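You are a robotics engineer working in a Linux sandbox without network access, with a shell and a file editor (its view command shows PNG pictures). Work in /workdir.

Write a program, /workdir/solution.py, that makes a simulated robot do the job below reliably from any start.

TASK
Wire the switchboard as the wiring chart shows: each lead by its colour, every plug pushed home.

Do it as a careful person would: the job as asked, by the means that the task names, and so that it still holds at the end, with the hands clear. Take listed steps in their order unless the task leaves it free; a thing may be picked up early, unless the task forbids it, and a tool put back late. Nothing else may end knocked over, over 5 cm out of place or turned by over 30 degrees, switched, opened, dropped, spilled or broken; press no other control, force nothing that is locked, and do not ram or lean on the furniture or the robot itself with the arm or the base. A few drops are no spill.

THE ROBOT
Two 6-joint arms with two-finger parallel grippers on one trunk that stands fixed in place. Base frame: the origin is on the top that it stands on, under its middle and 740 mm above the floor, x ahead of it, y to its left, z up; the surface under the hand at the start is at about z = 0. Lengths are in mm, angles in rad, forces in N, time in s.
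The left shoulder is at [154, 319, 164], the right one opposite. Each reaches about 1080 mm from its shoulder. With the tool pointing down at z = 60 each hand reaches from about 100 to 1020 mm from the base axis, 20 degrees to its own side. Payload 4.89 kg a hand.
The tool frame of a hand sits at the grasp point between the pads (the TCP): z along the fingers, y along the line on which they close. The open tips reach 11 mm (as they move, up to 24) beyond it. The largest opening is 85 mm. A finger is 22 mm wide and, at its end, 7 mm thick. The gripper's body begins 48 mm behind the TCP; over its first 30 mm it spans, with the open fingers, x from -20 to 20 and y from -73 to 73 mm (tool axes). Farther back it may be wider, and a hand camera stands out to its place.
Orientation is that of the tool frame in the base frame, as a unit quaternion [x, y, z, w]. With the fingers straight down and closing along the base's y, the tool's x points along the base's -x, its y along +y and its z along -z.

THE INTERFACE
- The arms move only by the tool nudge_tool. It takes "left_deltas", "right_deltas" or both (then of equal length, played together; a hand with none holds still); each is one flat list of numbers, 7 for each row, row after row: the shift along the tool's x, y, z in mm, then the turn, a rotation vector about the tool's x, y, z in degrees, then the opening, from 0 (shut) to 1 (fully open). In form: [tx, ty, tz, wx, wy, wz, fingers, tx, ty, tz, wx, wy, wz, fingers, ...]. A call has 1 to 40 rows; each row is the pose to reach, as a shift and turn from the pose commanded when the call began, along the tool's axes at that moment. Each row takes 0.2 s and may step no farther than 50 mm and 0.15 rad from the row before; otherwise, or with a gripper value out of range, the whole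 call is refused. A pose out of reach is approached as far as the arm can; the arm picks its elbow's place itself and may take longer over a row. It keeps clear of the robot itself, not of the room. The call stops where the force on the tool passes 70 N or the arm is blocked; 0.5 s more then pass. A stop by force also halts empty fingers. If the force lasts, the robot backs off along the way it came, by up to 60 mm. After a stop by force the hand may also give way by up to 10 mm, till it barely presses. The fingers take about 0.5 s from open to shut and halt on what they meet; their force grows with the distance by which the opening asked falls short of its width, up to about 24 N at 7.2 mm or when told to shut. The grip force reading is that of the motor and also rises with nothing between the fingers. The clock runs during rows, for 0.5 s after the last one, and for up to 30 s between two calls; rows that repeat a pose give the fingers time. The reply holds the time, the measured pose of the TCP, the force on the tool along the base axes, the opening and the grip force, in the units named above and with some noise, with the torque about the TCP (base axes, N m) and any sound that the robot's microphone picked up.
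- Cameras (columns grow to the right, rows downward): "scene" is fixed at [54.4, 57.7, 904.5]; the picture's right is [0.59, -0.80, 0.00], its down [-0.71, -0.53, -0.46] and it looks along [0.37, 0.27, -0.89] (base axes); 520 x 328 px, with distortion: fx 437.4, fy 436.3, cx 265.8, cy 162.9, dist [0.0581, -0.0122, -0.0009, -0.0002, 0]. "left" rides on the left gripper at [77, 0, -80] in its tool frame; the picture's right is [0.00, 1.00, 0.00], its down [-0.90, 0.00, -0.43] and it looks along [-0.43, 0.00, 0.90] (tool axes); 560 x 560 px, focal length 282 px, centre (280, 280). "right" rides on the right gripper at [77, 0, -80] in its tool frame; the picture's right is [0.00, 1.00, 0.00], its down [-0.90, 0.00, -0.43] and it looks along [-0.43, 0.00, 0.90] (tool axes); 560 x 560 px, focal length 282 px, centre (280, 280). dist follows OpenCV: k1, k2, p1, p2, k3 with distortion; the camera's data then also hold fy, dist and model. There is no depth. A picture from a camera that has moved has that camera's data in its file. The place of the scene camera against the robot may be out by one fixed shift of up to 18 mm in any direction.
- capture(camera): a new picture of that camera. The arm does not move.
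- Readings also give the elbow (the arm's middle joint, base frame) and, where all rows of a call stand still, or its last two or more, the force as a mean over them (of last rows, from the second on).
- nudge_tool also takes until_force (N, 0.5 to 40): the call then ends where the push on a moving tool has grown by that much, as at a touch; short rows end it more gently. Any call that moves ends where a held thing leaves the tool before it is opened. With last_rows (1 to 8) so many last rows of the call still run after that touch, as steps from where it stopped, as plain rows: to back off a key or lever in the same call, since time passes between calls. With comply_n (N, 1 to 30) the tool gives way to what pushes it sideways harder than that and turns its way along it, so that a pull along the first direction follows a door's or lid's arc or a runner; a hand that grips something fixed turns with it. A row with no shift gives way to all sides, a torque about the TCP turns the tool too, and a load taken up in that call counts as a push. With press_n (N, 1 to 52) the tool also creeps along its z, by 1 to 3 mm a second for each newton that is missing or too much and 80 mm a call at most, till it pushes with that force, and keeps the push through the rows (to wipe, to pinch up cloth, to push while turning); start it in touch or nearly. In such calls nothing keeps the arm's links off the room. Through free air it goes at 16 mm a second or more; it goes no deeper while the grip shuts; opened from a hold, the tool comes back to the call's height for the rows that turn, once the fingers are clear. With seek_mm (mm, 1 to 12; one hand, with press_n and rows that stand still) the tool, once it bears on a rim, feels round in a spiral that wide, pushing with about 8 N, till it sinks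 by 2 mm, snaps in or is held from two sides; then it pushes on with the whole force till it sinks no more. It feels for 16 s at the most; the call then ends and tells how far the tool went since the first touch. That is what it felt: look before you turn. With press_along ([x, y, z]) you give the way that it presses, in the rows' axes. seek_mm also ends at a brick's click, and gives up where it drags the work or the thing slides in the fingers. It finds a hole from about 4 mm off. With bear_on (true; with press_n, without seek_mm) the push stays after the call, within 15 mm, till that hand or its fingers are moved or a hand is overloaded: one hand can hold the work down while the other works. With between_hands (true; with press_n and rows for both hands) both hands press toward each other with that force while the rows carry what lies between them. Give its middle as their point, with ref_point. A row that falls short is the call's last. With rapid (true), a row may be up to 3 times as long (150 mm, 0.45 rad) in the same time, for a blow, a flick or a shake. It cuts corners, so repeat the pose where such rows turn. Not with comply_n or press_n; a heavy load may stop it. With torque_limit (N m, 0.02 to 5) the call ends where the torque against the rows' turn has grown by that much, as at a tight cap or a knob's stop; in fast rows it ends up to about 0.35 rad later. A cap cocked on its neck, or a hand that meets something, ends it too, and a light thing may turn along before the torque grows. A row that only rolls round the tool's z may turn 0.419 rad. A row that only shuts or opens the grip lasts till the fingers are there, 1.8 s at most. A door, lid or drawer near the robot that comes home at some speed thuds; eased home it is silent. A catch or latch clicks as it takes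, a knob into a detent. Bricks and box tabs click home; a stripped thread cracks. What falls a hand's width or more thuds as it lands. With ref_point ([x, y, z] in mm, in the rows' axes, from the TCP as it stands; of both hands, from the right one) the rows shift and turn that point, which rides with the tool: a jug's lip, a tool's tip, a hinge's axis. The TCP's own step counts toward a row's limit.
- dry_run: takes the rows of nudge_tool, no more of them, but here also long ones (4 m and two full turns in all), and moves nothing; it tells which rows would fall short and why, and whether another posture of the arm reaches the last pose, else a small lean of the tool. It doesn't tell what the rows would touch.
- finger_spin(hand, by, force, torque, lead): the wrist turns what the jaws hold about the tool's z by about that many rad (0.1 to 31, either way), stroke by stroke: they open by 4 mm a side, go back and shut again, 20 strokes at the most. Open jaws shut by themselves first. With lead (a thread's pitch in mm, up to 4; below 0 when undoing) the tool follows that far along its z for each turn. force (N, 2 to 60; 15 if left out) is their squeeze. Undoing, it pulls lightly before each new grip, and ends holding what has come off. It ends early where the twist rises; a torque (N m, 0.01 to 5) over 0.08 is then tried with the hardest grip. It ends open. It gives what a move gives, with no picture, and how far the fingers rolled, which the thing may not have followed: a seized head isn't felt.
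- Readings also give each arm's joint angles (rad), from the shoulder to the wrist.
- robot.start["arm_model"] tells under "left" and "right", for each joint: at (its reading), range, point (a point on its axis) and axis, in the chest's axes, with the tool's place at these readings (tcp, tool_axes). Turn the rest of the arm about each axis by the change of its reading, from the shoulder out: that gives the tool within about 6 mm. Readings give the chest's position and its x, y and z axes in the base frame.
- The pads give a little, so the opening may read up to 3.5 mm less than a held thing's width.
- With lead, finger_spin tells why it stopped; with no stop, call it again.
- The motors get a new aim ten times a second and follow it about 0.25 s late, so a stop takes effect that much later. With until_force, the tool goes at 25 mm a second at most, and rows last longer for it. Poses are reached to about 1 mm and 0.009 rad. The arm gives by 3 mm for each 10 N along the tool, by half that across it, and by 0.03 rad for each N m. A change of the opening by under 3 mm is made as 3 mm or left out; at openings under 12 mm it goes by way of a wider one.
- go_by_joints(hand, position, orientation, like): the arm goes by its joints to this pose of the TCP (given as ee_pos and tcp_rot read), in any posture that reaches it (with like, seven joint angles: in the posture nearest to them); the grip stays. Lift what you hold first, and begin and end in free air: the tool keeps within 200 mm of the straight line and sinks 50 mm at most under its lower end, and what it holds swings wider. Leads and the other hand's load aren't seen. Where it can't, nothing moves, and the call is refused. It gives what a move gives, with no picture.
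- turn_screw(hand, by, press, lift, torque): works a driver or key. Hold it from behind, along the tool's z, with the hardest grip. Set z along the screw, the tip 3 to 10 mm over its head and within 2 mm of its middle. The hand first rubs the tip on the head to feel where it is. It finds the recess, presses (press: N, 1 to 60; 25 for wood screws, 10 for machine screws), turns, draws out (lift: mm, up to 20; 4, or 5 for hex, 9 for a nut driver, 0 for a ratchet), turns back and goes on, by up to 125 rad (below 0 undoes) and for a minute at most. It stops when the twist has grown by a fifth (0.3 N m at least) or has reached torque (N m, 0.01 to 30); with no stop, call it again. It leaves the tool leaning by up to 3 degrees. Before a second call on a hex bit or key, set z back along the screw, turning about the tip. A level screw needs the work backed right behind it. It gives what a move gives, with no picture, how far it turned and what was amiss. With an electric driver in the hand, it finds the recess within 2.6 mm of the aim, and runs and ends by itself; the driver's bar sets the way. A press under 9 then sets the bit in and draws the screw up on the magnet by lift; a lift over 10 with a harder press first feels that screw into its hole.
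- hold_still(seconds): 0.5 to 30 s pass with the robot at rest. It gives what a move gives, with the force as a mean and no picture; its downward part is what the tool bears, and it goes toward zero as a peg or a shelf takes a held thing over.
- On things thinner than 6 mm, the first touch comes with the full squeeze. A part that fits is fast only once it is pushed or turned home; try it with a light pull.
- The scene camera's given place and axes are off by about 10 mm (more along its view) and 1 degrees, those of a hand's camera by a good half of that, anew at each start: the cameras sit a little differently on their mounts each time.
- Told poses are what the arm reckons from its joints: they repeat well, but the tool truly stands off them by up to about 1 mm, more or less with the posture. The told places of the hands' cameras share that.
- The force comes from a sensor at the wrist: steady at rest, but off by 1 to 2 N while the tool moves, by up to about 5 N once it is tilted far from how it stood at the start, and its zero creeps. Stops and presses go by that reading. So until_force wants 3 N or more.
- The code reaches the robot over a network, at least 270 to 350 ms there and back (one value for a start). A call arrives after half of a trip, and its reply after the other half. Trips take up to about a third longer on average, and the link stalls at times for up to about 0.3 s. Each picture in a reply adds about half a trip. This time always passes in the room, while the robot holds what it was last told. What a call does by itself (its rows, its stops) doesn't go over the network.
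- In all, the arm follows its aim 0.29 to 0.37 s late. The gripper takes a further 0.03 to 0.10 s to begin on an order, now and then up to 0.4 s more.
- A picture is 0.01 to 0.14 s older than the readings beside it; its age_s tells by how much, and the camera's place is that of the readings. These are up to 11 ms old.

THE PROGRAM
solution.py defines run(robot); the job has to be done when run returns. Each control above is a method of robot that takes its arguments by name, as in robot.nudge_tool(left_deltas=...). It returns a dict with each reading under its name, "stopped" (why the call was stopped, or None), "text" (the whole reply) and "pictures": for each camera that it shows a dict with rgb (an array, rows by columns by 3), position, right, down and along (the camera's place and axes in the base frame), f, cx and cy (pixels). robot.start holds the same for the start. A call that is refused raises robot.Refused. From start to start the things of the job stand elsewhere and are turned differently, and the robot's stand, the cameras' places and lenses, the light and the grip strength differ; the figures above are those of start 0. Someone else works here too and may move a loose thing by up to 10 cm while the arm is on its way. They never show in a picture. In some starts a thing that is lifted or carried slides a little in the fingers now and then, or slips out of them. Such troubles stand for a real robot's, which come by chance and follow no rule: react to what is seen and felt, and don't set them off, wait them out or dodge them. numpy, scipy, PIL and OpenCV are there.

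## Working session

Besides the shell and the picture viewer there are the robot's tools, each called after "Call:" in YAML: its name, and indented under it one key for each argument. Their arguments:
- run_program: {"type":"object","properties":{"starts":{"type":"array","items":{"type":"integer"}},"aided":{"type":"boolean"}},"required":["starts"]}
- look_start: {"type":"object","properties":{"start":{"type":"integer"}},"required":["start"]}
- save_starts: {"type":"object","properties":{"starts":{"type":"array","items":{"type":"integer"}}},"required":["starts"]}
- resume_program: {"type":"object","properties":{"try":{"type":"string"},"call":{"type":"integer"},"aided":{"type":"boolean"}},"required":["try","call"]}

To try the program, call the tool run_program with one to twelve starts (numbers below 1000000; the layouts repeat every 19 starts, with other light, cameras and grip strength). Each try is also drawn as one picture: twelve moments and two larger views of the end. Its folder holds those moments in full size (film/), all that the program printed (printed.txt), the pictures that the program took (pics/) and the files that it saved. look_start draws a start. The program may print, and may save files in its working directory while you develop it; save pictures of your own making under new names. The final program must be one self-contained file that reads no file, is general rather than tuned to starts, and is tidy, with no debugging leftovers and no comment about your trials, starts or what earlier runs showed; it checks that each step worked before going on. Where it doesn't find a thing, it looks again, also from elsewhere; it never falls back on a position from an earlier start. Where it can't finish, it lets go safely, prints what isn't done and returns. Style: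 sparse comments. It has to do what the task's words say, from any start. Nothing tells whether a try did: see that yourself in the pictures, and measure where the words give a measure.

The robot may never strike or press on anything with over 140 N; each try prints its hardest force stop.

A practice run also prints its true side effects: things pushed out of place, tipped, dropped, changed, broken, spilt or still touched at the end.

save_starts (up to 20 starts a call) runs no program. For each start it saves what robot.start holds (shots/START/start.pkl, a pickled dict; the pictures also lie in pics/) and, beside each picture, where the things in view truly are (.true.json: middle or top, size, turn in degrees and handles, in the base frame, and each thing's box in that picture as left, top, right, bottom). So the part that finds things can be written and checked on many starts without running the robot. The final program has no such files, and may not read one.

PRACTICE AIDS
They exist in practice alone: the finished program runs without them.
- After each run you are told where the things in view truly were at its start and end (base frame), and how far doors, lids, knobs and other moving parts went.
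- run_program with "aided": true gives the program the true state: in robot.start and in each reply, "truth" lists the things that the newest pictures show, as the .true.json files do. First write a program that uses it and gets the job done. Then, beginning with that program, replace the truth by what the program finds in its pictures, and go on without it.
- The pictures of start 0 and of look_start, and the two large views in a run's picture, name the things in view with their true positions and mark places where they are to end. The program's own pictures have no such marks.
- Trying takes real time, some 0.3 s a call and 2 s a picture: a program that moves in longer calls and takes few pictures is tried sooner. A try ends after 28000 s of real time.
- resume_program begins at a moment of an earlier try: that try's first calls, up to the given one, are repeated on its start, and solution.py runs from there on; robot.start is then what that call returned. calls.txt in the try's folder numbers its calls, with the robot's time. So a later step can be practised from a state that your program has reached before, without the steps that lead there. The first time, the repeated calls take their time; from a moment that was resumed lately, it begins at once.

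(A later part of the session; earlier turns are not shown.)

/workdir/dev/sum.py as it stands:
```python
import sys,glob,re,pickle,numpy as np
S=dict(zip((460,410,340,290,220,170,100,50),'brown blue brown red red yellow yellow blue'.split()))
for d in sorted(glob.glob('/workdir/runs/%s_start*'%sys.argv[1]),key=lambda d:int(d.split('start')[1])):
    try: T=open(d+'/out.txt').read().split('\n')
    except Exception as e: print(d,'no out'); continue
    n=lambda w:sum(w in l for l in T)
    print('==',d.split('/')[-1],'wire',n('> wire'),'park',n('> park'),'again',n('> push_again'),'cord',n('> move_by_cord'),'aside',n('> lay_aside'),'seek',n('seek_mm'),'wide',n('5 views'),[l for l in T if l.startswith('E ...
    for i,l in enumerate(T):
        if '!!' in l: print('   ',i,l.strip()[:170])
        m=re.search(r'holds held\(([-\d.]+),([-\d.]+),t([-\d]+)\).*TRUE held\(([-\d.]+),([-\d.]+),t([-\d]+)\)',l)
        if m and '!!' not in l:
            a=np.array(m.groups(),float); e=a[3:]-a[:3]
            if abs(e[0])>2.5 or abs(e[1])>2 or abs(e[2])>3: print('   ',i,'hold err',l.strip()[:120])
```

Call:
run_program:
  starts: [1,2,3,4,5,6]
  aided: true

```text
start 1: the program ran to its end; ended at 485 s after 317 calls; force stops 0; side effects: none; picture: runs/013_start1/film.png
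truly, at the start (base frame, mm): brown lead middle [305.0, 111.0, 3.0]; brown plug middle [383.0, 130.0, 6.0], turned -102.0 degrees; brown plug middle [369.0, 63.0, 6.0], turned -101.0 degrees; red lead middle [258.0, 361.0, 3.0]; red plug middle [323.0, 407.0, 6.0], turned -80.0 degrees; red plug middle [335.0, 339.0, 6.0], turned -80.0 degrees; yellow lead middle [284.0, 204.0, 3.0]; yellow plug middle [326.0, 272.0, 6.0], turned -56.0 degrees; yellow plug middle [363.0, 215.0, 6.0], turned -56.0 degrees; blue lead middle [245.0, 257.0, 2.0]; blue plug middle [379.0, 478.0, 6.0], turned -92.0 degrees; blue plug middle [366.0, 29.0, 6.0], turned -92.0 degrees; pump plunger middle [430.0, -95.0, 60.0], turned -90.0 degrees; pump barrel middle [360.0, -95.0, 52.0], turned -90.0 degrees; dip tube middle [285.0, -95.0, 57.0], turned -90.0 degrees; wiring chart middle [637.0, 312.0, 132.0], turned -89.0 degrees
truly, at the end (base frame, mm): brown lead middle [349.0, 401.0, 28.0]; brown plug middle [417.0, 460.0, 36.0], turned -90.0 degrees; brown plug middle [417.0, 340.0, 36.0], turned -91.0 degrees; red lead middle [345.0, 255.0, 30.0]; red plug middle [417.0, 290.0, 36.0], turned -90.0 degrees; red plug middle [417.0, 220.0, 36.0], turned -90.0 degrees; yellow lead middle [345.0, 135.0, 30.0]; yellow plug middle [417.0, 170.0, 36.0], turned -90.0 degrees; yellow plug middle [417.0, 100.0, 36.0], turned -90.0 degrees; blue lead middle [268.0, 241.0, 11.0]; blue plug middle [417.0, 410.0, 36.0], turned -90.0 degrees; blue plug middle [417.0, 50.0, 36.0], turned -90.0 degrees; starch bottle middle [310.0, -245.0, 64.0], turned -90.0 degrees; leaflet middle [629.0, -265.0, 133.0], turned -90.0 degrees; pump plunger middle [430.0, -95.0, 60.0], turned -90.0 degrees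; spray head middle [445.0, -300.0, 25.0], turned -90.0 degrees

start 2: the program ran to its end; ended at 450 s after 314 calls; force stops 0; side effects: none; picture: runs/013_start2/film.png
truly, at the start (base frame, mm): brown lead middle [302.0, 117.0, 3.0]; brown plug middle [369.0, 160.0, 6.0], turned -82.0 degrees; brown plug middle [378.0, 93.0, 6.0], turned -82.0 degrees; red lead middle [280.0, 335.0, 3.0]; red plug middle [316.0, 406.0, 6.0], turned -52.0 degrees; red plug middle [357.0, 352.0, 6.0], turned -52.0 degrees; yellow lead middle [261.0, 244.0, 3.0]; yellow plug middle [327.0, 289.0, 6.0], turned -81.0 degrees; yellow plug middle [338.0, 222.0, 6.0], turned -81.0 degrees; blue lead middle [203.0, 304.0, 2.0]; blue plug middle [364.0, 506.0, 6.0], turned -99.0 degrees; blue plug middle [295.0, 62.0, 6.0], turned -99.0 degrees; pump plunger middle [430.0, -95.0, 60.0], turned -90.0 degrees; pump barrel middle [360.0, -95.0, 52.0], turned -90.0 degrees; dip tube middle [285.0, -95.0, 57.0], turned -90.0 degrees; wiring chart middle [637.0, 290.0, 132.0], turned -91.0 degrees
truly, at the end (base frame, mm): brown lead middle [349.0, 400.0, 26.0]; brown plug middle [417.0, 460.0, 36.0], turned -90.0 degrees; brown plug middle [417.0, 340.0, 36.0], turned -90.0 degrees; red lead middle [345.0, 254.0, 30.0]; red plug middle [417.0, 290.0, 36.0], turned -90.0 degrees; red plug middle [417.0, 220.0, 36.0], turned -90.0 degrees; yellow lead middle [345.0, 134.0, 30.0]; yellow plug middle [417.0, 170.0, 36.0], turned -90.0 degrees; yellow plug middle [417.0, 100.0, 36.0], turned -90.0 degrees; blue lead middle [267.0, 240.0, 10.0]; blue plug middle [417.0, 410.0, 36.0], turned -90.0 degrees; blue plug middle [417.0, 50.0, 36.0], turned -90.0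 degrees; leaflet middle [629.0, -265.0, 133.0], turned -90.0 degrees; starch bottle middle [310.0, -245.0, 64.0], turned -90.0 degrees; pump plunger middle [430.0, -95.0, 60.0], turned -90.0 degrees; spray head middle [445.0, -300.0, 25.0], turned -90.0 degrees

start 3: the program ran to its end; ended at 455 s after 312 calls; force stops 0; side effects: none; picture: runs/013_start3/film.png
truly, at the start (base frame, mm): brown lead middle [251.0, 96.0, 6.0]; brown plug middle [305.0, 148.0, 6.0], turned -72.0 degrees; brown plug middle [326.0, 108.0, 6.0], turned -57.0 degrees; red lead middle [282.0, 352.0, 3.0]; red plug middle [344.0, 401.0, 6.0], turned -77.0 degrees; red plug middle [360.0, 335.0, 6.0], turned -77.0 degrees; yellow lead middle [288.0, 227.0, 3.0]; yellow plug middle [352.0, 275.0, 6.0], turned -78.0 degrees; yellow plug middle [366.0, 209.0, 6.0], turned -78.0 degrees; blue lead middle [249.0, 272.0, 2.0]; blue plug middle [375.0, 499.0, 6.0], turned -90.0 degrees; blue plug middle [379.0, 49.0, 6.0], turned -87.0 degrees; pump plunger middle [430.0, -95.0, 60.0], turned -90.0 degrees; pump barrel middle [360.0, -95.0, 52.0], turned -90.0 degrees; dip tube middle [285.0, -95.0, 57.0], turned -90.0 degrees; wiring chart middle [638.0, 255.0, 132.0], turned -90.0 degrees
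truly, at the end (base frame, mm): brown lead middle [349.0, 401.0, 27.0]; brown plug middle [417.0, 460.0, 36.0], turned -90.0 degrees; brown plug middle [417.0, 340.0, 36.0], turned -90.0 degrees; red lead middle [345.0, 255.0, 30.0]; red plug middle [417.0, 290.0, 36.0], turned -90.0 degrees; red plug middle [417.0, 220.0, 36.0], turned -90.0 degrees; yellow lead middle [345.0, 135.0, 31.0]; yellow plug middle [417.0, 170.0, 36.0], turned -89.0 degrees; yellow plug middle [417.0, 100.0, 36.0], turned -90.0 degrees; blue lead middle [268.0, 241.0, 10.0]; blue plug middle [417.0, 410.0, 36.0], turned -90.0 degrees; blue plug middle [417.0, 50.0, 36.0], turned -90.0 degrees; starch bottle middle [310.0, -245.0, 64.0], turned -90.0 degrees; dip tube middle [285.0, -95.0, 57.0], turned -90.0 degrees; pump barrel middle [360.0, -95.0, 52.0], turned -90.0 degrees; pump plunger middle [430.0, -95.0, 60.0], turned -90.0 degrees

start 4: the program ran to its end; ended at 506 s after 407 calls; force stops 0; side effects: none; picture: runs/013_start4/film.png
truly, at the start (base frame, mm): brown lead middle [253.0, 119.0, 5.0]; brown plug middle [307.0, 177.0, 6.0], turned -67.0 degrees; brown plug middle [332.0, 116.0, 6.0], turned -66.0 degrees; red lead middle [301.0, 376.0, 3.0]; red plug middle [379.0, 390.0, 6.0], turned -105.0 degrees; red plug middle [361.0, 324.0, 6.0], turned -105.0 degrees; yellow lead middle [316.0, 257.0, 3.0]; yellow plug middle [389.0, 288.0, 6.0], turned -92.0 degrees; yellow plug middle [386.0, 220.0, 6.0], turned -92.0 degrees; blue lead middle [259.0, 279.0, 2.0]; blue plug middle [396.0, 499.0, 6.0], turned -92.0 degrees; blue plug middle [378.0, 49.0, 6.0], turned -92.0 degrees; pump plunger middle [430.0, -95.0, 60.0], turned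 -90.0 degrees; pump barrel middle [360.0, -95.0, 52.0], turned -90.0 degrees; dip tube middle [285.0, -95.0, 57.0], turned -90.0 degrees; starch bottle middle [310.0, -245.0, 64.0], turned -90.0 degrees
truly, at the end (base frame, mm): brown lead middle [349.0, 401.0, 27.0]; brown plug middle [417.0, 460.0, 36.0], turned -90.0 degrees; brown plug middle [417.0, 340.0, 36.0], turned -90.0 degrees; red lead middle [345.0, 255.0, 30.0]; red plug middle [417.0, 290.0, 36.0], turned -90.0 degrees; red plug middle [417.0, 220.0, 36.0], turned -90.0 degrees; yellow lead middle [345.0, 135.0, 30.0]; yellow plug middle [417.0, 170.0, 36.0], turned -90.0 degrees; yellow plug middle [417.0, 100.0, 36.0], turned -90.0 degrees; blue lead middle [267.0, 241.0, 10.0]; blue plug middle [417.0, 410.0, 36.0], turned -90.0 degrees; blue plug middle [417.0, 50.0, 36.0], turned -90.0 degrees; starch bottle middle [310.0, -245.0, 64.0], turned -90.0 degrees; dip tube middle [285.0, -95.0, 57.0], turned -90.0 degrees; pump barrel middle [360.0, -95.0, 52.0], turned -90.0 degrees; pump plunger middle [430.0, -95.0, 60.0], turned -90.0 degrees

start 5: the program ran to its end; ended at 462 s after 316 calls; force stops 0; side effects: none; picture: runs/013_start5/film.png
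truly, at the start (base frame, mm): brown lead middle [268.0, 147.0, 3.0]; brown plug middle [337.0, 186.0, 6.0], turned -86.0 degrees; brown plug middle [342.0, 118.0, 6.0], turned -86.0 degrees; red lead middle [294.0, 384.0, 3.0]; red plug middle [367.0, 414.0, 6.0], turned -93.0 degrees; red plug middle [364.0, 346.0, 6.0], turned -93.0 degrees; yellow lead middle [258.0, 262.0, 3.0]; yellow plug middle [321.0, 310.0, 6.0], turned -78.0 degrees; yellow plug middle [335.0, 244.0, 6.0], turned -78.0 degrees; blue lead middle [222.0, 245.0, 2.0]; blue plug middle [311.0, 488.0, 6.0], turned -80.0 degrees; blue plug middle [386.0, 45.0, 6.0], turned -80.0 degrees; pump plunger middle [430.0, -95.0, 60.0], turned -90.0 degrees; pump barrel middle [360.0, -95.0, 52.0], turned -90.0 degrees; dip tube middle [285.0, -95.0, 57.0], turned -90.0 degrees; wiring chart middle [636.0, 252.0, 132.0], turned -89.0 degrees
truly, at the end (base frame, mm): brown lead middle [349.0, 400.0, 28.0]; brown plug middle [417.0, 460.0, 36.0], turned -90.0 degrees; brown plug middle [417.0, 340.0, 36.0], turned -90.0 degrees; red lead middle [345.0, 254.0, 29.0]; red plug middle [417.0, 290.0, 36.0], turned -90.0 degrees; red plug middle [417.0, 220.0, 36.0], turned -90.0 degrees; yellow lead middle [345.0, 134.0, 30.0]; yellow plug middle [417.0, 170.0, 36.0], turned -90.0 degrees; yellow plug middle [417.0, 100.0, 36.0], turned -90.0 degrees; blue lead middle [267.0, 234.0, 11.0]; blue plug middle [417.0, 410.0, 36.0], turned -90.0 degrees; blue plug middle [417.0, 50.0, 36.0], turned -90.0 degrees; starch bottle middle [310.0, -245.0, 64.0], turned -90.0 degrees; dip tube middle [285.0, -95.0, 57.0], turned -90.0 degrees; pump barrel middle [360.0, -95.0, 52.0], turned -90.0 degrees; pump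 plunger middle [430.0, -95.0, 60.0], turned -90.0 degrees

start 6: the program ran to its end; ended at 466 s after 319 calls; force stops 0; side effects: none; picture: runs/013_start6/film.png
truly, at the start (base frame, mm): brown lead middle [301.0, 60.0, 3.0]; brown plug middle [339.0, 130.0, 6.0], turned -54.0 degrees; brown plug middle [379.0, 75.0, 6.0], turned -54.0 degrees; red lead middle [286.0, 405.0, 3.0]; red plug middle [365.0, 418.0, 6.0], turned -106.0 degrees; red plug middle [346.0, 352.0, 6.0], turned -106.0 degrees; yellow lead middle [303.0, 210.0, 3.0]; yellow plug middle [371.0, 250.0, 6.0], turned -85.0 degrees; yellow plug middle [378.0, 182.0, 6.0], turned -85.0 degrees; blue lead middle [212.0, 222.0, 2.0]; blue plug middle [316.0, 459.0, 6.0], turned -84.0 degrees; blue plug middle [362.0, 11.0, 6.0], turned -84.0 degrees; pump plunger middle [430.0, -95.0, 60.0], turned -90.0 degrees; pump barrel middle [360.0, -95.0, 52.0], turned -90.0 degrees; dip tube middle [285.0, -95.0, 57.0], turned -90.0 degrees; wiring chart middle [634.0, 330.0, 132.0], turned -90.0 degrees
truly, at the end (base frame, mm): brown lead middle [349.0, 401.0, 28.0]; brown plug middle [417.0, 460.0, 36.0], turned -90.0 degrees; brown plug middle [417.0, 340.0, 36.0], turned -90.0 degrees; red lead middle [345.0, 254.0, 30.0]; red plug middle [417.0, 290.0, 36.0], turned -90.0 degrees; red plug middle [417.0, 220.0, 36.0], turned -90.0 degrees; yellow lead middle [345.0, 135.0, 30.0]; yellow plug middle [417.0, 170.0, 36.0], turned -90.0 degrees; yellow plug middle [417.0, 100.0, 36.0], turned -90.0 degrees; blue lead middle [267.0, 222.0, 11.0]; blue plug middle [417.0, 410.0, 36.0], turned -90.0 degrees; blue plug middle [417.0, 50.0, 36.0], turned -90.0 degrees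; leaflet middle [629.0, -265.0, 133.0], turned -90.0 degrees; starch bottle middle [310.0, -245.0, 64.0], turned -90.0 degrees; pump plunger middle [430.0, -95.0, 60.0], turned -90.0 degrees; spray head middle [445.0, -300.0, 25.0], turned -90.0 degrees
```

```bash
cd /workdir && python3 dev/sum.py 013
```

```text
== 013_start1 wire 8 park 1 again 0 cord 0 aside 0 seek 0 wide 0 ['END cpu 37 []']
== 013_start2 wire 8 park 1 again 0 cord 0 aside 0 seek 0 wide 0 ['END cpu 43 []']
== 013_start3 wire 8 park 1 again 0 cord 0 aside 0 seek 0 wide 0 ['END cpu 42 []']
== 013_start4 wire 9 park 1 again 0 cord 0 aside 1 seek 0 wide 0 ['END cpu 45 []']
    49 !! free_spot Trouble('there is no room to lay the lead') [388.7 497.1  92.2] 12.5
== 013_start5 wire 8 park 1 again 0 cord 0 aside 0 seek 0 wide 0 ['END cpu 38 []']
== 013_start6 wire 8 park 1 again 0 cord 0 aside 0 seek 0 wide 0 ['END cpu 41 []']
```

```bash
cd /workdir && sed -n 42,66p runs/013_start4/out.txt | cut -c1-200; grep -h -A6 "> park" runs/013_start*/out.txt | grep -E "free_spot|read_scene" | cut -c1-110
```

```text
     press 21  SNAP [416.4 290.2  54.7] F[-18.6  -2.1   5.3]
    out 1 red -0.3
   read_scene 3 views in3456 proud[] [br(250,192,6 h1 p-1) br(276,141,6 h10 p-1) bl(396,500,6 h-2 p-0) bl(378,49,6 h-3 p-0)]
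  > wire [[1] ] t272
    plan_grip bl(396,500,6 h-2 p-0) [G(3, 17.5, 0, 12, 10) 0]
     close_on [ 0.3  0.2 -1.1] w12.5 F[1.2 1.7 4.2]
    holds held(-2.7,23.1,t12) TRUE held(-2.1,23.3,t12) w12.5
   > lay_aside [held(-2.7,23.1,t12) bl(396,500,6 h-2 p-0) ] t291
!! free_spot Trouble('there is no room to lay the lead') [388.7 497.1  92.2] 12.5
 > recover [] t291
   read_scene 3 views in3456 proud[] [br(250,193,6 h3 p-1) br(275,141,6 h10 p-1) bl(398,503,6 h-1 p-0) bl(378,49,6 h-3 p-0)]
  > wire [[1] ] t332
    plan_grip bl(398,503,6 h-1 p-0) [G(3, 17.5, 0, 6, 15) 0]
     close_on [ 0.9 -0.1 -1.9] w12.7 F[-0.9 -0.5  4.2]
    holds held(-2.1,22.3,t6) TRUE held(-3.0,22.4,t7) w12.7
   > insert [held(-2.1,22.3,t6) 1 ] t350
     holds held(-2.1,22.3,t6) TRUE held(-2.4,22.3,t6) w12.7
     press 21  SNAP [412.  410.4  57.7] F[-16.7  -1.7   0.6]
    out 1 blue -0.5
   read_scene 3 views in13456 proud[] [br(250,193,6 h3 p-1) br(275,141,6 h10 p-1) bl(378,49,6 h-3 p-0)]
  > wire [[0 2] ] t374
    plan_grip br(250,193,6 h3 p-1) [G(3, 22, 0, 0, 0) 0]
     close_on [-0.1 -0.2 -0.1] w12.5 F[0.2 0.4 1.7]
    holds held(-3.2,18.6,t0) TRUE held(-3.8,18.0,t1) w12.5
   > hang [[369.3 400.8   0. ] ] t391
    free_spot [234.1 131.7  25. ]
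   read_scene 3 views in proud[] [br(236,133,6 h-0 p-0) br(259,103,6 h21 p-0) re(322,407,6 h10 p-0) re(334,340
    free_spot [251.4 114.7  25. ]
   read_scene 3 views in proud[] [br(256,115,6 h0 p-0) br(281,101,6 h32 p-1) re(315,405,6 h39 p-0) re(357,352,
    free_spot [242.9 145.9  25. ]
   read_scene 3 views in proud[] [br(247,145,6 h-3 p-1) br(247,96,6 h7 p-0) re(345,400,6 h14 p0) re(361,334,6 
    free_spot [246.9 189.9  25. ]
   read_scene 3 views in proud[] [br(250,192,6 h1 p-1) br(276,142,6 h10 p-1) re(360,326,6 h-16 p0) re(378,391,
    free_spot [232.4 177.9  25. ]
   read_scene 3 views in proud[] [br(236,178,6 h-0 p-1) br(261,159,6 h28 p-1) re(364,345,6 h-3 p-0) re(367,413
    free_spot [216.7 146.4  25. ]
   read_scene 3 views in proud[] [br(219,146,6 h-1 p-0) br(225,82,6 h0 p0) re(364,418,6 h-15 p-0) re(345,353,6
```

Call:
run_program:
  starts: [7,8,9,10,11,12,13,14,15,16,17,18]
  aided: true

```text
start 7: the program ran to its end; ended at 491 s after 336 calls; force stops 0; side effects: none; picture: runs/014_start7/film.png
truly, at the start (base frame, mm): brown lead middle [240.0, 91.0, 6.0]; brown plug middle [265.0, 167.0, 10.0], turned -43.0 degrees; brown plug middle [318.0, 117.0, 6.0], turned -47.0 degrees; red lead middle [256.0, 380.0, 3.0]; red plug middle [334.0, 396.0, 6.0], turned -104.0 degrees; red plug middle [318.0, 330.0, 6.0], turned -103.0 degrees; yellow lead middle [285.0, 201.0, 3.0]; yellow plug middle [348.0, 251.0, 6.0], turned -77.0 degrees; yellow plug middle [363.0, 184.0, 6.0], turned -77.0 degrees; blue lead middle [233.0, 199.0, 2.0]; blue plug middle [328.0, 442.0, 6.0], turned -82.0 degrees; blue plug middle [395.0, -3.0, 6.0], turned -82.0 degrees; pump plunger middle [430.0, -95.0, 60.0], turned -90.0 degrees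; pump barrel middle [360.0, -95.0, 52.0], turned -90.0 degrees; dip tube middle [285.0, -95.0, 57.0], turned -90.0 degrees; wiring chart middle [633.0, 250.0, 132.0], turned -91.0 degrees
truly, at the end (base frame, mm): brown lead middle [349.0, 401.0, 28.0]; brown plug middle [417.0, 460.0, 36.0], turned -90.0 degrees; brown plug middle [417.0, 340.0, 36.0], turned -90.0 degrees; red lead middle [345.0, 255.0, 29.0]; red plug middle [417.0, 290.0, 36.0], turned -90.0 degrees; red plug middle [417.0, 220.0, 36.0], turned -90.0 degrees; yellow lead middle [345.0, 135.0, 30.0]; yellow plug middle [417.0, 170.0, 36.0], turned -90.0 degrees; yellow plug middle [417.0, 100.0, 36.0], turned -90.0 degrees; blue lead middle [272.0, 213.0, 11.0]; blue plug middle [417.0, 410.0, 36.0], turned -90.0 degrees; blue plug middle [417.0, 50.0, 36.0], turned -90.0 degrees; leaflet middle [629.0, -265.0, 133.0], turned -90.0 degrees; starch bottle middle [310.0, -245.0, 64.0], turned -90.0 degrees; pump plunger middle [430.0, -95.0, 60.0], turned -90.0 degrees; spray head middle [445.0, -300.0, 25.0], turned -90.0 degrees

start 8: the program ran to its end; ended at 460 s after 318 calls; force stops 0; side effects: none; picture: runs/014_start8/film.png
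truly, at the start (base frame, mm): brown lead middle [259.0, 173.0, 3.0]; brown plug middle [338.0, 185.0, 6.0], turned -107.0 degrees; brown plug middle [319.0, 120.0, 6.0], turned -107.0 degrees; red lead middle [291.0, 388.0, 3.0]; red plug middle [370.0, 393.0, 6.0], turned -112.0 degrees; red plug middle [345.0, 330.0, 6.0], turned -112.0 degrees; yellow lead middle [284.0, 267.0, 3.0]; yellow plug middle [360.0, 290.0, 6.0], turned -98.0 degrees; yellow plug middle [351.0, 223.0, 6.0], turned -98.0 degrees; blue lead middle [205.0, 232.0, 2.0]; blue plug middle [337.0, 455.0, 6.0], turned -91.0 degrees; blue plug middle [328.0, 5.0, 6.0], turned -91.0 degrees; pump plunger middle [430.0, -95.0, 60.0], turned -90.0 degrees; pump barrel middle [360.0, -95.0, 52.0], turned -90.0 degrees; dip tube middle [285.0, -95.0, 57.0], turned -90.0 degrees; wiring chart middle [643.0, 227.0, 132.0], turned -90.0 degrees
truly, at the end (base frame, mm): brown lead middle [349.0, 400.0, 29.0]; brown plug middle [417.0, 460.0, 37.0], turned -90.0 degrees; brown plug middle [417.0, 340.0, 36.0], turned -90.0 degrees; red lead middle [345.0, 255.0, 30.0]; red plug middle [417.0, 290.0, 36.0], turned -90.0 degrees; red plug middle [417.0, 220.0, 36.0], turned -90.0 degrees; yellow lead middle [345.0, 134.0, 30.0]; yellow plug middle [417.0, 170.0, 36.0], turned -90.0 degrees; yellow plug middle [417.0, 100.0, 36.0], turned -90.0 degrees; blue lead middle [266.0, 229.0, 11.0]; blue plug middle [417.0, 410.0, 36.0], turned -90.0 degrees; blue plug middle [417.0, 50.0, 36.0], turned -90.0 degrees; starch bottle middle [310.0, -245.0, 64.0], turned -90.0 degrees; dip tube middle [285.0, -95.0, 57.0], turned -90.0 degrees; pump barrel middle [360.0, -95.0, 52.0], turned -90.0 degrees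; pump plunger middle [430.0, -95.0, 60.0], turned -90.0 degrees

start 9: the program ran to its end; ended at 593 s after 448 calls; force stops 0; side effects: none; picture: runs/014_start9/film.png
truly, at the start (base frame, mm): brown lead middle [318.0, 117.0, 3.0]; brown plug middle [386.0, 159.0, 6.0], turned -84.0 degrees; brown plug middle [393.0, 91.0, 6.0], turned -84.0 degrees; red lead middle [285.0, 429.0, 5.0]; red plug middle [360.0, 415.0, 6.0], turned -127.0 degrees; red plug middle [326.0, 359.0, 6.0], turned -126.0 degrees; yellow lead middle [311.0, 254.0, 3.0]; yellow plug middle [374.0, 304.0, 6.0], turned -77.0 degrees; yellow plug middle [389.0, 238.0, 6.0], turned -77.0 degrees; blue lead middle [250.0, 241.0, 3.0]; blue plug middle [363.0, 469.0, 7.0], turned -84.0 degrees; blue plug middle [393.0, 14.0, 6.0], turned -90.0 degrees; pump plunger middle [430.0, -95.0, 60.0], turned -90.0 degrees; wiring chart middle [638.0, 255.0, 132.0], turned -90.0 degrees; pump barrel middle [360.0, -95.0, 52.0], turned -90.0 degrees; dip tube middle [285.0, -95.0, 57.0], turned -90.0 degrees
truly, at the end (base frame, mm): brown lead middle [350.0, 402.0, 27.0]; brown plug middle [417.0, 460.0, 36.0], turned -90.0 degrees; brown plug middle [417.0, 340.0, 36.0], turned -90.0 degrees; red lead middle [348.0, 270.0, 30.0]; red plug middle [417.0, 290.0, 36.0], turned -92.0 degrees; red plug middle [416.0, 221.0, 36.0], turned -94.0 degrees; yellow lead middle [345.0, 135.0, 31.0]; yellow plug middle [417.0, 170.0, 36.0], turned -90.0 degrees; yellow plug middle [417.0, 100.0, 36.0], turned -90.0 degrees; blue lead middle [286.0, 174.0, 14.0]; blue plug middle [417.0, 409.0, 36.0], turned -89.0 degrees; blue plug middle [417.0, 50.0, 36.0], turned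 -90.0 degrees; starch bottle middle [310.0, -245.0, 64.0], turned -90.0 degrees; pump plunger middle [430.0, -95.0, 60.0], turned -90.0 degrees; leaflet middle [629.0, -265.0, 133.0], turned -90.0 degrees; spray head middle [445.0, -300.0, 25.0], turned -90.0 degrees

start 10: the program ran to its end; ended at 672 s after 400 calls; force stops 0; side effects: none; picture: runs/014_start10/film.png
truly, at the start (base frame, mm): brown lead middle [284.0, 112.0, 3.0]; brown plug middle [355.0, 148.0, 6.0], turned -88.0 degrees; brown plug middle [357.0, 80.0, 6.0], turned -88.0 degrees; red lead middle [309.0, 390.0, 3.0]; red plug middle [388.0, 399.0, 6.0], turned -109.0 degrees; red plug middle [366.0, 335.0, 6.0], turned -109.0 degrees; yellow lead middle [265.0, 257.0, 3.0]; yellow plug middle [338.0, 289.0, 6.0], turned -91.0 degrees; yellow plug middle [337.0, 221.0, 6.0], turned -91.0 degrees; blue lead middle [238.0, 267.0, 2.0]; blue plug middle [390.0, 477.0, 6.0], turned -96.0 degrees; blue plug middle [340.0, 29.0, 6.0], turned -96.0 degrees; pump plunger middle [430.0, -95.0, 60.0], turned -90.0 degrees; pump barrel middle [360.0, -95.0, 52.0], turned -90.0 degrees; dip tube middle [285.0, -95.0, 57.0], turned -90.0 degrees; starch bottle middle [310.0, -245.0, 64.0], turned -90.0 degrees
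truly, at the end (base frame, mm): brown lead middle [356.0, 406.0, 24.0]; brown plug middle [416.0, 340.0, 35.0], turned -91.0 degrees; brown plug middle [417.0, 460.0, 36.0], turned -90.0 degrees; red lead middle [346.0, 255.0, 28.0]; red plug middle [417.0, 290.0, 36.0], turned -90.0 degrees; red plug middle [417.0, 220.0, 36.0], turned -90.0 degrees; yellow lead middle [345.0, 135.0, 30.0]; yellow plug middle [417.0, 170.0, 36.0], turned -90.0 degrees; yellow plug middle [417.0, 100.0, 36.0], turned -90.0 degrees; blue lead middle [269.0, 244.0, 11.0]; blue plug middle [417.0, 410.0, 36.0], turned -91.0 degrees; blue plug middle [417.0, 50.0, 36.0], turned -90.0 degrees; starch bottle middle [310.0, -245.0, 64.0], turned -90.0 degrees; dip tube middle [285.0, -95.0, 57.0], turned -90.0 degrees; pump barrel middle [360.0, -95.0, 52.0], turned -90.0 degrees; pump plunger middle [430.0, -95.0, 60.0], turned -90.0 degrees

start 11: the program ran to its end; ended at 473 s after 325 calls; force stops 0; side effects: none; picture: runs/014_start11/film.png
truly, at the start (base frame, mm): brown lead middle [304.0, 150.0, 3.0]; brown plug middle [384.0, 155.0, 6.0], turned -112.0 degrees; brown plug middle [359.0, 92.0, 6.0], turned -111.0 degrees; red lead middle [283.0, 368.0, 3.0]; red plug middle [327.0, 434.0, 6.0], turned -59.0 degrees; red plug middle [362.0, 376.0, 6.0], turned -59.0 degrees; yellow lead middle [277.0, 247.0, 3.0]; yellow plug middle [341.0, 295.0, 6.0], turned -78.0 degrees; yellow plug middle [354.0, 229.0, 6.0], turned -78.0 degrees; blue lead middle [233.0, 273.0, 2.0]; blue plug middle [392.0, 477.0, 6.0], turned -98.0 degrees; blue plug middle [327.0, 32.0, 6.0], turned -98.0 degrees; pump plunger middle [430.0, -95.0, 60.0], turned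 -90.0 degrees; pump barrel middle [360.0, -95.0, 52.0], turned -90.0 degrees; dip tube middle [285.0, -95.0, 57.0], turned -90.0 degrees; wiring chart middle [640.0, 275.0, 132.0], turned -90.0 degrees
truly, at the end (base frame, mm): brown lead middle [349.0, 401.0, 28.0]; brown plug middle [417.0, 460.0, 36.0], turned -90.0 degrees; brown plug middle [417.0, 340.0, 36.0], turned -90.0 degrees; red lead middle [345.0, 255.0, 30.0]; red plug middle [417.0, 290.0, 36.0], turned -90.0 degrees; red plug middle [417.0, 220.0, 36.0], turned -90.0 degrees; yellow lead middle [345.0, 135.0, 30.0]; yellow plug middle [417.0, 170.0, 36.0], turned -90.0 degrees; yellow plug middle [417.0, 100.0, 36.0], turned -90.0 degrees; blue lead middle [267.0, 238.0, 11.0]; blue plug middle [417.0, 410.0, 36.0], turned -90.0 degrees; blue plug middle [417.0, 50.0, 36.0], turned -90.0 degrees; starch bottle middle [310.0, -245.0, 64.0], turned -90.0 degrees; dip tube middle [285.0, -95.0, 57.0], turned -90.0 degrees; pump barrel middle [360.0, -95.0, 52.0], turned -90.0 degrees; pump plunger middle [430.0, -95.0, 60.0], turned -90.0 degrees

start 12: the program ran to its end; ended at 509 s after 346 calls; force stops 0; side effects: none; picture: runs/014_start12/film.png
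truly, at the start (base frame, mm): brown lead middle [231.0, 122.0, 5.0]; brown plug middle [278.0, 184.0, 6.0], turned -63.0 degrees; brown plug middle [312.0, 128.0, 6.0], turned -63.0 degrees; red lead middle [283.0, 387.0, 3.0]; red plug middle [361.0, 386.0, 6.0], turned -115.0 degrees; red plug middle [339.0, 335.0, 6.0], turned -109.0 degrees; yellow lead middle [295.0, 226.0, 3.0]; yellow plug middle [367.0, 249.0, 6.0], turned -91.0 degrees; yellow plug middle [366.0, 181.0, 6.0], turned -91.0 degrees; blue lead middle [233.0, 310.0, 3.0]; blue plug middle [397.0, 519.0, 6.0], turned -93.0 degrees; blue plug middle [335.0, 68.0, 6.0], turned -101.0 degrees; pump barrel middle [360.0, -95.0, 52.0], turned -90.0 degrees; pump plunger middle [430.0, -95.0, 60.0], turned -90.0 degrees; dip tube middle [285.0, -95.0, 57.0], turned -90.0 degrees; wiring chart middle [638.0, 255.0, 132.0], turned -90.0 degrees
truly, at the end (base frame, mm): brown lead middle [349.0, 401.0, 28.0]; brown plug middle [417.0, 460.0, 36.0], turned -90.0 degrees; brown plug middle [417.0, 340.0, 36.0], turned -90.0 degrees; red lead middle [345.0, 254.0, 30.0]; red plug middle [417.0, 290.0, 36.0], turned -90.0 degrees; red plug middle [417.0, 220.0, 36.0], turned -90.0 degrees; yellow lead middle [346.0, 144.0, 29.0]; yellow plug middle [417.0, 170.0, 36.0], turned -90.0 degrees; yellow plug middle [417.0, 100.0, 36.0], turned -90.0 degrees; blue lead middle [269.0, 242.0, 11.0]; blue plug middle [417.0, 410.0, 36.0], turned -90.0 degrees; blue plug middle [417.0, 50.0, 36.0], turned -90.0 degrees; starch bottle middle [310.0, -245.0, 64.0], turned -90.0 degrees; dip tube middle [285.0, -95.0, 57.0], turned -90.0 degrees; pump barrel middle [360.0, -95.0, 52.0], turned -90.0 degrees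; pump plunger middle [430.0, -95.0, 60.0], turned -90.0 degrees

start 13: the program ran to its end; ended at 506 s after 343 calls; force stops 0; side effects: none; picture: runs/014_start13/film.png
truly, at the start (base frame, mm): brown lead middle [232.0, 207.0, 4.0]; brown plug middle [303.0, 244.0, 7.0], turned -87.0 degrees; brown plug middle [307.0, 176.0, 6.0], turned -87.0 degrees; red lead middle [287.0, 406.0, 3.0]; red plug middle [366.0, 415.0, 6.0], turned -109.0 degrees; red plug middle [344.0, 350.0, 6.0], turned -109.0 degrees; yellow lead middle [286.0, 229.0, 3.0]; yellow plug middle [344.0, 283.0, 6.0], turned -72.0 degrees; yellow plug middle [365.0, 218.0, 6.0], turned -72.0 degrees; blue lead middle [212.0, 294.0, 2.0]; blue plug middle [340.0, 518.0, 6.0], turned -90.0 degrees; blue plug middle [340.0, 68.0, 6.0], turned -90.0 degrees; pump plunger middle [430.0, -95.0, 60.0], turned -90.0 degrees; pump barrel middle [360.0, -95.0, 52.0], turned -90.0 degrees; dip tube middle [285.0, -95.0, 57.0], turned -90.0 degrees; wiring chart middle [638.0, 273.0, 132.0], turned -89.0 degrees
truly, at the end (base frame, mm): brown lead middle [354.0, 398.0, 34.0]; brown plug middle [417.0, 340.0, 36.0], turned -91.0 degrees; brown plug middle [417.0, 460.0, 36.0], turned -90.0 degrees; red lead middle [345.0, 254.0, 30.0]; red plug middle [417.0, 290.0, 36.0], turned -90.0 degrees; red plug middle [417.0, 220.0, 36.0], turned -90.0 degrees; yellow lead middle [345.0, 134.0, 30.0]; yellow plug middle [417.0, 170.0, 36.0], turned -90.0 degrees; yellow plug middle [417.0, 100.0, 36.0], turned -90.0 degrees; blue lead middle [271.0, 248.0, 9.0]; blue plug middle [417.0, 410.0, 36.0], turned -91.0 degrees; blue plug middle [417.0, 50.0, 36.0], turned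 -90.0 degrees; leaflet middle [629.0, -265.0, 133.0], turned -90.0 degrees; starch bottle middle [310.0, -245.0, 64.0], turned -90.0 degrees; pump plunger middle [430.0, -95.0, 60.0], turned -90.0 degrees; spray head middle [445.0, -300.0, 25.0], turned -90.0 degrees

start 14: the program ran to its end; ended at 488 s after 335 calls; force stops 0; side effects: none; picture: runs/014_start14/film.png
truly, at the start (base frame, mm): brown lead middle [280.0, 122.0, 3.0]; brown plug middle [358.0, 142.0, 6.0], turned -100.0 degrees; brown plug middle [345.0, 75.0, 6.0], turned -100.0 degrees; red lead middle [269.0, 350.0, 3.0]; red plug middle [340.0, 384.0, 6.0], turned -90.0 degrees; red plug middle [341.0, 316.0, 6.0], turned -90.0 degrees; yellow lead middle [257.0, 226.0, 3.0]; yellow plug middle [322.0, 272.0, 6.0], turned -80.0 degrees; yellow plug middle [334.0, 205.0, 6.0], turned -80.0 degrees; blue lead middle [239.0, 269.0, 2.0]; blue plug middle [368.0, 493.0, 6.0], turned -90.0 degrees; blue plug middle [367.0, 43.0, 6.0], turned -90.0 degrees; pump plunger middle [430.0, -95.0, 60.0], turned -90.0 degrees; pump barrel middle [360.0, -95.0, 52.0], turned -90.0 degrees; dip tube middle [285.0, -95.0, 57.0], turned -90.0 degrees; wiring chart middle [638.0, 247.0, 132.0], turned -88.0 degrees
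truly, at the end (base frame, mm): brown lead middle [349.0, 401.0, 27.0]; brown plug middle [417.0, 460.0, 36.0], turned -90.0 degrees; brown plug middle [417.0, 340.0, 36.0], turned -90.0 degrees; red lead middle [345.0, 255.0, 30.0]; red plug middle [417.0, 290.0, 36.0], turned -90.0 degrees; red plug middle [417.0, 220.0, 36.0], turned -90.0 degrees; yellow lead middle [345.0, 135.0, 30.0]; yellow plug middle [417.0, 170.0, 36.0], turned -90.0 degrees; yellow plug middle [417.0, 100.0, 36.0], turned -90.0 degrees; blue lead middle [267.0, 241.0, 10.0]; blue plug middle [417.0, 410.0, 36.0], turned -90.0 degrees; blue plug middle [417.0, 50.0, 36.0], turned -90.0 degrees; leaflet middle [629.0, -265.0, 133.0], turned -90.0 degrees; starch bottle middle [310.0, -245.0, 64.0], turned -90.0 degrees; pump plunger middle [430.0, -95.0, 60.0], turned -90.0 degrees; spray head middle [445.0, -299.0, 25.0], turned -90.0 degrees

start 15: the program ran to its end; ended at 463 s after 325 calls; force stops 0; side effects: none; picture: runs/014_start15/film.png
truly, at the start (base frame, mm): brown lead middle [302.0, 97.0, 3.0]; brown plug middle [351.0, 157.0, 6.0], turned -60.0 degrees; brown plug middle [384.0, 98.0, 6.0], turned -60.0 degrees; red lead middle [263.0, 395.0, 3.0]; red plug middle [342.0, 392.0, 6.0], turned -118.0 degrees; red plug middle [310.0, 331.0, 6.0], turned -118.0 degrees; yellow lead middle [304.0, 281.0, 3.0]; yellow plug middle [381.0, 300.0, 6.0], turned -101.0 degrees; yellow plug middle [368.0, 234.0, 6.0], turned -101.0 degrees; blue lead middle [229.0, 292.0, 2.0]; blue plug middle [371.0, 508.0, 6.0], turned -94.0 degrees; blue plug middle [342.0, 59.0, 6.0], turned -94.0 degrees; pump plunger middle [430.0, -95.0, 60.0], turned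 -90.0 degrees; pump barrel middle [360.0, -95.0, 52.0], turned -90.0 degrees; wiring chart middle [637.0, 189.0, 132.0], turned -89.0 degrees; dip tube middle [285.0, -95.0, 57.0], turned -90.0 degrees
truly, at the end (base frame, mm): brown lead middle [349.0, 404.0, 28.0]; brown plug middle [417.0, 460.0, 36.0], turned -90.0 degrees; brown plug middle [417.0, 340.0, 36.0], turned -90.0 degrees; red lead middle [345.0, 255.0, 30.0]; red plug middle [417.0, 290.0, 36.0], turned -90.0 degrees; red plug middle [417.0, 220.0, 36.0], turned -90.0 degrees; yellow lead middle [345.0, 135.0, 30.0]; yellow plug middle [417.0, 170.0, 36.0], turned -90.0 degrees; yellow plug middle [417.0, 100.0, 36.0], turned -90.0 degrees; blue lead middle [267.0, 241.0, 10.0]; blue plug middle [417.0, 410.0, 36.0], turned -90.0 degrees; blue plug middle [417.0, 50.0, 36.0], turned -90.0 degrees; leaflet middle [629.0, -265.0, 133.0], turned -90.0 degrees; starch bottle middle [310.0, -245.0, 64.0], turned -90.0 degrees; pump plunger middle [430.0, -95.0, 60.0], turned -90.0 degrees; spray head middle [445.0, -299.0, 25.0], turned -90.0 degrees

start 16: the program ran to its end; ended at 429 s after 308 calls; force stops 0; side effects: none; picture: runs/014_start16/film.png
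truly, at the start (base frame, mm): brown lead middle [232.0, 152.0, 3.0]; brown plug middle [301.0, 193.0, 6.0], turned -83.0 degrees; brown plug middle [308.0, 126.0, 6.0], turned -85.0 degrees; red lead middle [263.0, 385.0, 3.0]; red plug middle [342.0, 386.0, 6.0], turned -115.0 degrees; red plug middle [314.0, 324.0, 6.0], turned -115.0 degrees; yellow lead middle [297.0, 209.0, 3.0]; yellow plug middle [354.0, 265.0, 6.0], turned -71.0 degrees; yellow plug middle [377.0, 201.0, 6.0], turned -71.0 degrees; blue lead middle [205.0, 235.0, 2.0]; blue plug middle [360.0, 442.0, 6.0], turned -97.0 degrees; blue plug middle [303.0, -4.0, 6.0], turned -97.0 degrees; pump plunger middle [430.0, -95.0, 60.0], turned -90.0 degrees; pump barrel middle [360.0, -95.0, 52.0], turned -90.0 degrees; dip tube middle [285.0, -95.0, 57.0], turned -90.0 degrees; wiring chart middle [638.0, 255.0, 132.0], turned -90.0 degrees
truly, at the end (base frame, mm): brown lead middle [349.0, 401.0, 29.0]; brown plug middle [417.0, 460.0, 37.0], turned -90.0 degrees; brown plug middle [417.0, 340.0, 36.0], turned -91.0 degrees; red lead middle [345.0, 255.0, 30.0]; red plug middle [417.0, 290.0, 36.0], turned -90.0 degrees; red plug middle [417.0, 220.0, 36.0], turned -90.0 degrees; yellow lead middle [345.0, 135.0, 31.0]; yellow plug middle [417.0, 170.0, 36.0], turned -90.0 degrees; yellow plug middle [417.0, 100.0, 36.0], turned -90.0 degrees; blue lead middle [267.0, 232.0, 11.0]; blue plug middle [417.0, 410.0, 36.0], turned -90.0 degrees; blue plug middle [417.0, 50.0, 36.0], turned -90.0 degrees; leaflet middle [629.0, -265.0, 133.0], turned -90.0 degrees; starch bottle middle [310.0, -245.0, 64.0], turned -90.0 degrees; pump plunger middle [430.0, -95.0, 60.0], turned -90.0 degrees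; spray head middle [445.0, -300.0, 25.0], turned -90.0 degrees

start 17: the program ran to its end; ended at 462 s after 317 calls; force stops 1, the hardest at 70 N; side effects: none; picture: runs/014_start17/film.png
truly, at the start (base frame, mm): brown lead middle [231.0, 175.0, 5.0]; brown plug middle [308.0, 189.0, 6.0], turned -106.0 degrees; brown plug middle [293.0, 122.0, 6.0], turned -106.0 degrees; red lead middle [272.0, 364.0, 3.0]; red plug middle [325.0, 424.0, 6.0], turned -67.0 degrees; red plug middle [351.0, 361.0, 6.0], turned -67.0 degrees; yellow lead middle [308.0, 252.0, 3.0]; yellow plug middle [372.0, 299.0, 6.0], turned -78.0 degrees; yellow plug middle [385.0, 233.0, 6.0], turned -78.0 degrees; blue lead middle [239.0, 241.0, 2.0]; blue plug middle [367.0, 466.0, 6.0], turned -90.0 degrees; blue plug middle [367.0, 16.0, 6.0], turned -92.0 degrees; pump plunger middle [430.0, -95.0, 60.0], turned -90.0 degrees; pump barrel middle [360.0, -95.0, 52.0], turned -90.0 degrees; dip tube middle [285.0, -95.0, 57.0], turned -90.0 degrees; starch bottle middle [310.0, -245.0, 64.0], turned -90.0 degrees
truly, at the end (base frame, mm): brown lead middle [349.0, 401.0, 27.0]; brown plug middle [417.0, 460.0, 36.0], turned -90.0 degrees; brown plug middle [417.0, 340.0, 36.0], turned -90.0 degrees; red lead middle [345.0, 255.0, 29.0]; red plug middle [417.0, 290.0, 36.0], turned -90.0 degrees; red plug middle [417.0, 220.0, 36.0], turned -90.0 degrees; yellow lead middle [345.0, 135.0, 30.0]; yellow plug middle [417.0, 170.0, 36.0], turned -90.0 degrees; yellow plug middle [417.0, 100.0, 36.0], turned -90.0 degrees; blue lead middle [267.0, 233.0, 11.0]; blue plug middle [417.0, 410.0, 36.0], turned -90.0 degrees; blue plug middle [417.0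, 50.0, 36.0], turned -90.0 degrees; starch bottle middle [310.0, -245.0, 64.0], turned -90.0 degrees; dip tube middle [285.0, -95.0, 57.0], turned -90.0 degrees; pump barrel middle [360.0, -95.0, 52.0], turned -90.0 degrees; pump plunger middle [430.0, -95.0, 60.0], turned -90.0 degrees

start 18: the program ran to its end; ended at 455 s after 317 calls; force stops 0; side effects: none; picture: runs/014_start18/film.png
truly, at the start (base frame, mm): brown lead middle [318.0, 163.0, 3.0]; brown plug middle [394.0, 191.0, 6.0], turned -93.0 degrees; brown plug middle [387.0, 123.0, 6.0], turned -95.0 degrees; red lead middle [250.0, 334.0, 3.0]; red plug middle [306.0, 392.0, 6.0], turned -66.0 degrees; red plug middle [325.0, 337.0, 6.0], turned -60.0 degrees; yellow lead middle [262.0, 261.0, 4.0]; yellow plug middle [341.0, 273.0, 6.0], turned -105.0 degrees; yellow plug middle [322.0, 212.0, 6.0], turned -103.0 degrees; blue lead middle [230.0, 194.0, 2.0]; blue plug middle [315.0, 439.0, 6.0], turned -80.0 degrees; blue plug middle [396.0, -4.0, 6.0], turned -80.0 degrees; pump plunger middle [430.0, -95.0, 60.0], turned -90.0 degrees; pump barrel middle [360.0, -95.0, 52.0], turned -90.0 degrees; dip tube middle [285.0, -95.0, 57.0], turned -90.0 degrees; starch bottle middle [310.0, -245.0, 64.0], turned -90.0 degrees
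truly, at the end (base frame, mm): brown lead middle [349.0, 401.0, 29.0]; brown plug middle [417.0, 460.0, 36.0], turned -90.0 degrees; brown plug middle [417.0, 340.0, 37.0], turned -90.0 degrees; red lead middle [345.0, 255.0, 30.0]; red plug middle [417.0, 290.0, 36.0], turned -90.0 degrees; red plug middle [417.0, 220.0, 36.0], turned -90.0 degrees; yellow lead middle [345.0, 135.0, 30.0]; yellow plug middle [417.0, 170.0, 36.0], turned -90.0 degrees; yellow plug middle [417.0, 100.0, 36.0], turned -90.0 degrees; blue lead middle [272.0, 215.0, 11.0]; blue plug middle [417.0, 410.0, 36.0], turned -90.0 degrees; blue plug middle [417.0, 50.0, 36.0], turned -90.0 degrees; starch bottle middle [310.0, -245.0, 64.0], turned -90.0 degrees; dip tube middle [285.0, -95.0, 57.0], turned -90.0 degrees; pump barrel middle [360.0, -95.0, 52.0], turned -90.0 degrees; pump plunger middle [430.0, -95.0, 60.0], turned -90.0 degrees
```

```bash
cd /workdir && python3 dev/sum.py 014
```

```text
== 014_start7 wire 8 park 2 again 0 cord 0 aside 0 seek 0 wide 0 ['END cpu 43 []']
    7 !! put_down Trouble('the hand has no clear way') [277.6 180.1 254.9] 12.0
    74 hold err holds held(-3.0,18.2,t-0) TRUE held(-5.7,17.9,t1) w12.3
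== 014_start8 wire 8 park 1 again 0 cord 0 aside 0 seek 0 wide 0 ['END cpu 43 []']
    56 hold err holds held(-3.2,17.8,t1) TRUE held(-4.1,16.6,t5) w12.0
    59 hold err holds held(-3.2,17.8,t1) TRUE held(-3.0,17.0,t5) w12.0
== 014_start9 wire 11 park 1 again 0 cord 3 aside 3 seek 0 wide 0 ['END cpu 64 []']
    90 holds held(-10.2,18.0,t-0) !!NO TRUE held(-11.3,17.5,t1) w12.8
== 014_start10 wire 8 park 1 again 0 cord 0 aside 0 seek 0 wide 5 ['END cpu 171 []']
    67 hold err holds held(-10.9,19.8,t9) TRUE held(-11.8,18.6,t3) w12.0
    69 hold err holds held(-10.9,19.8,t9) TRUE held(-11.9,18.8,t3) w12.0
== 014_start11 wire 8 park 1 again 0 cord 0 aside 0 seek 0 wide 0 ['END cpu 40 []']
== 014_start12 wire 9 park 1 again 0 cord 0 aside 1 seek 0 wide 0 ['END cpu 52 []']
== 014_start13 wire 9 park 1 again 0 cord 1 aside 1 seek 0 wide 0 ['END cpu 49 []']
    67 holds held(-2.3,19.2,t33) !!NO TRUE held(0.6,20.0,t27) w12.3
== 014_start14 wire 9 park 1 again 0 cord 1 aside 0 seek 0 wide 0 ['END cpu 44 []']
    39 !! wire Trouble('a plug is out of reach') [300.9 399.8 219.7] 85.3
== 014_start15 wire 8 park 1 again 0 cord 0 aside 0 seek 0 wide 0 ['END cpu 44 []']
== 014_start16 wire 8 park 1 again 0 cord 0 aside 0 seek 0 wide 0 ['END cpu 40 []']
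== 014_start17 wire 8 park 1 again 0 cord 0 aside 0 seek 0 wide 0 ['END cpu 41 []']
== 014_start18 wire 8 park 1 again 0 cord 0 aside 0 seek 0 wide 0 ['END cpu 41 []']
    66 hold err holds held(-2.8,17.9,t1) TRUE held(-5.4,16.7,t4) w12.5
    68 hold err holds held(-2.8,17.9,t1) TRUE held(-5.4,17.1,t4) w12.5
```

```bash
cd /workdir && cp solution.py dev/v014_hooks.py; cat runs/014_start17/printed.txt | head; grep -n -i "force\|stop" runs/014_start17/calls.txt | grep -v until_force | head; head -5 runs/014_start17/calls.txt | cut -c1-250; grep -E "close_on|press" runs/014_start17/out.txt
```

```text
1 2.5 s nudge_tool
2 2.9 s dry_run
3 5.5 s nudge_tool
4 5.9 s capture
5 6.5 s dry_run
     close_on [-0.2  0.4 -0.8] w11.8 F[0.1 0.9 1.1]
     close_on [ 0.1 -0.2 -0.7] w11.8 F[ 0.2 -0.1  1.2]
     press 21  SNAP [414.  100.5  54.6] F[-20.8  -1.8   4.3]
     close_on [ 0.6  0.2 -0.7] w12.9 F[0.  0.3 0.8]
     press 21  SNAP [415.  170.4  53.7] F[-20.2  -1.4   4.6]
     close_on [-0.2  0.1 -0.7] w11.8 F[ 0.3 -0.2  1. ]
     press 21  SNAP [414.  220.4  54.3] F[-19.2   0.2   4.8]
     close_on [ 0.6  0.3 -0.1] w12.9 F[0.2 0.  2.2]
     press 21  SNAP [414.8 290.5  54.2] F[-19.7  -1.4   4.7]
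     close_on [-0.5  0.1 -1.2] w12.9 F[0.2 0.1 0.4]
     press 21  SNAP [410.6 410.3  55.7] F[-19.5   1.4   1.5]
     close_on [ 0.1 -0.3  1.6] w11.8 F[0.5 0.1 0.7]
     press 21  SNAP [413.7 456.9  56.2] F[-19.6   1.    4.8]
     close_on [ 0.6 -0.3 -0.6] w12.9 F[ 0.7 -0.4  1.7]
     press 21  SNAP [414.5 340.3  54.1] F[-20.4  -1.2   2.8]
     close_on [-0.4 -0.7 -0.6] w11.8 F[ 0.5 -0.1  1.2]
     press 21  SNAP [413.2  50.   54.4] F[-18.3   0.6   4.1]
```

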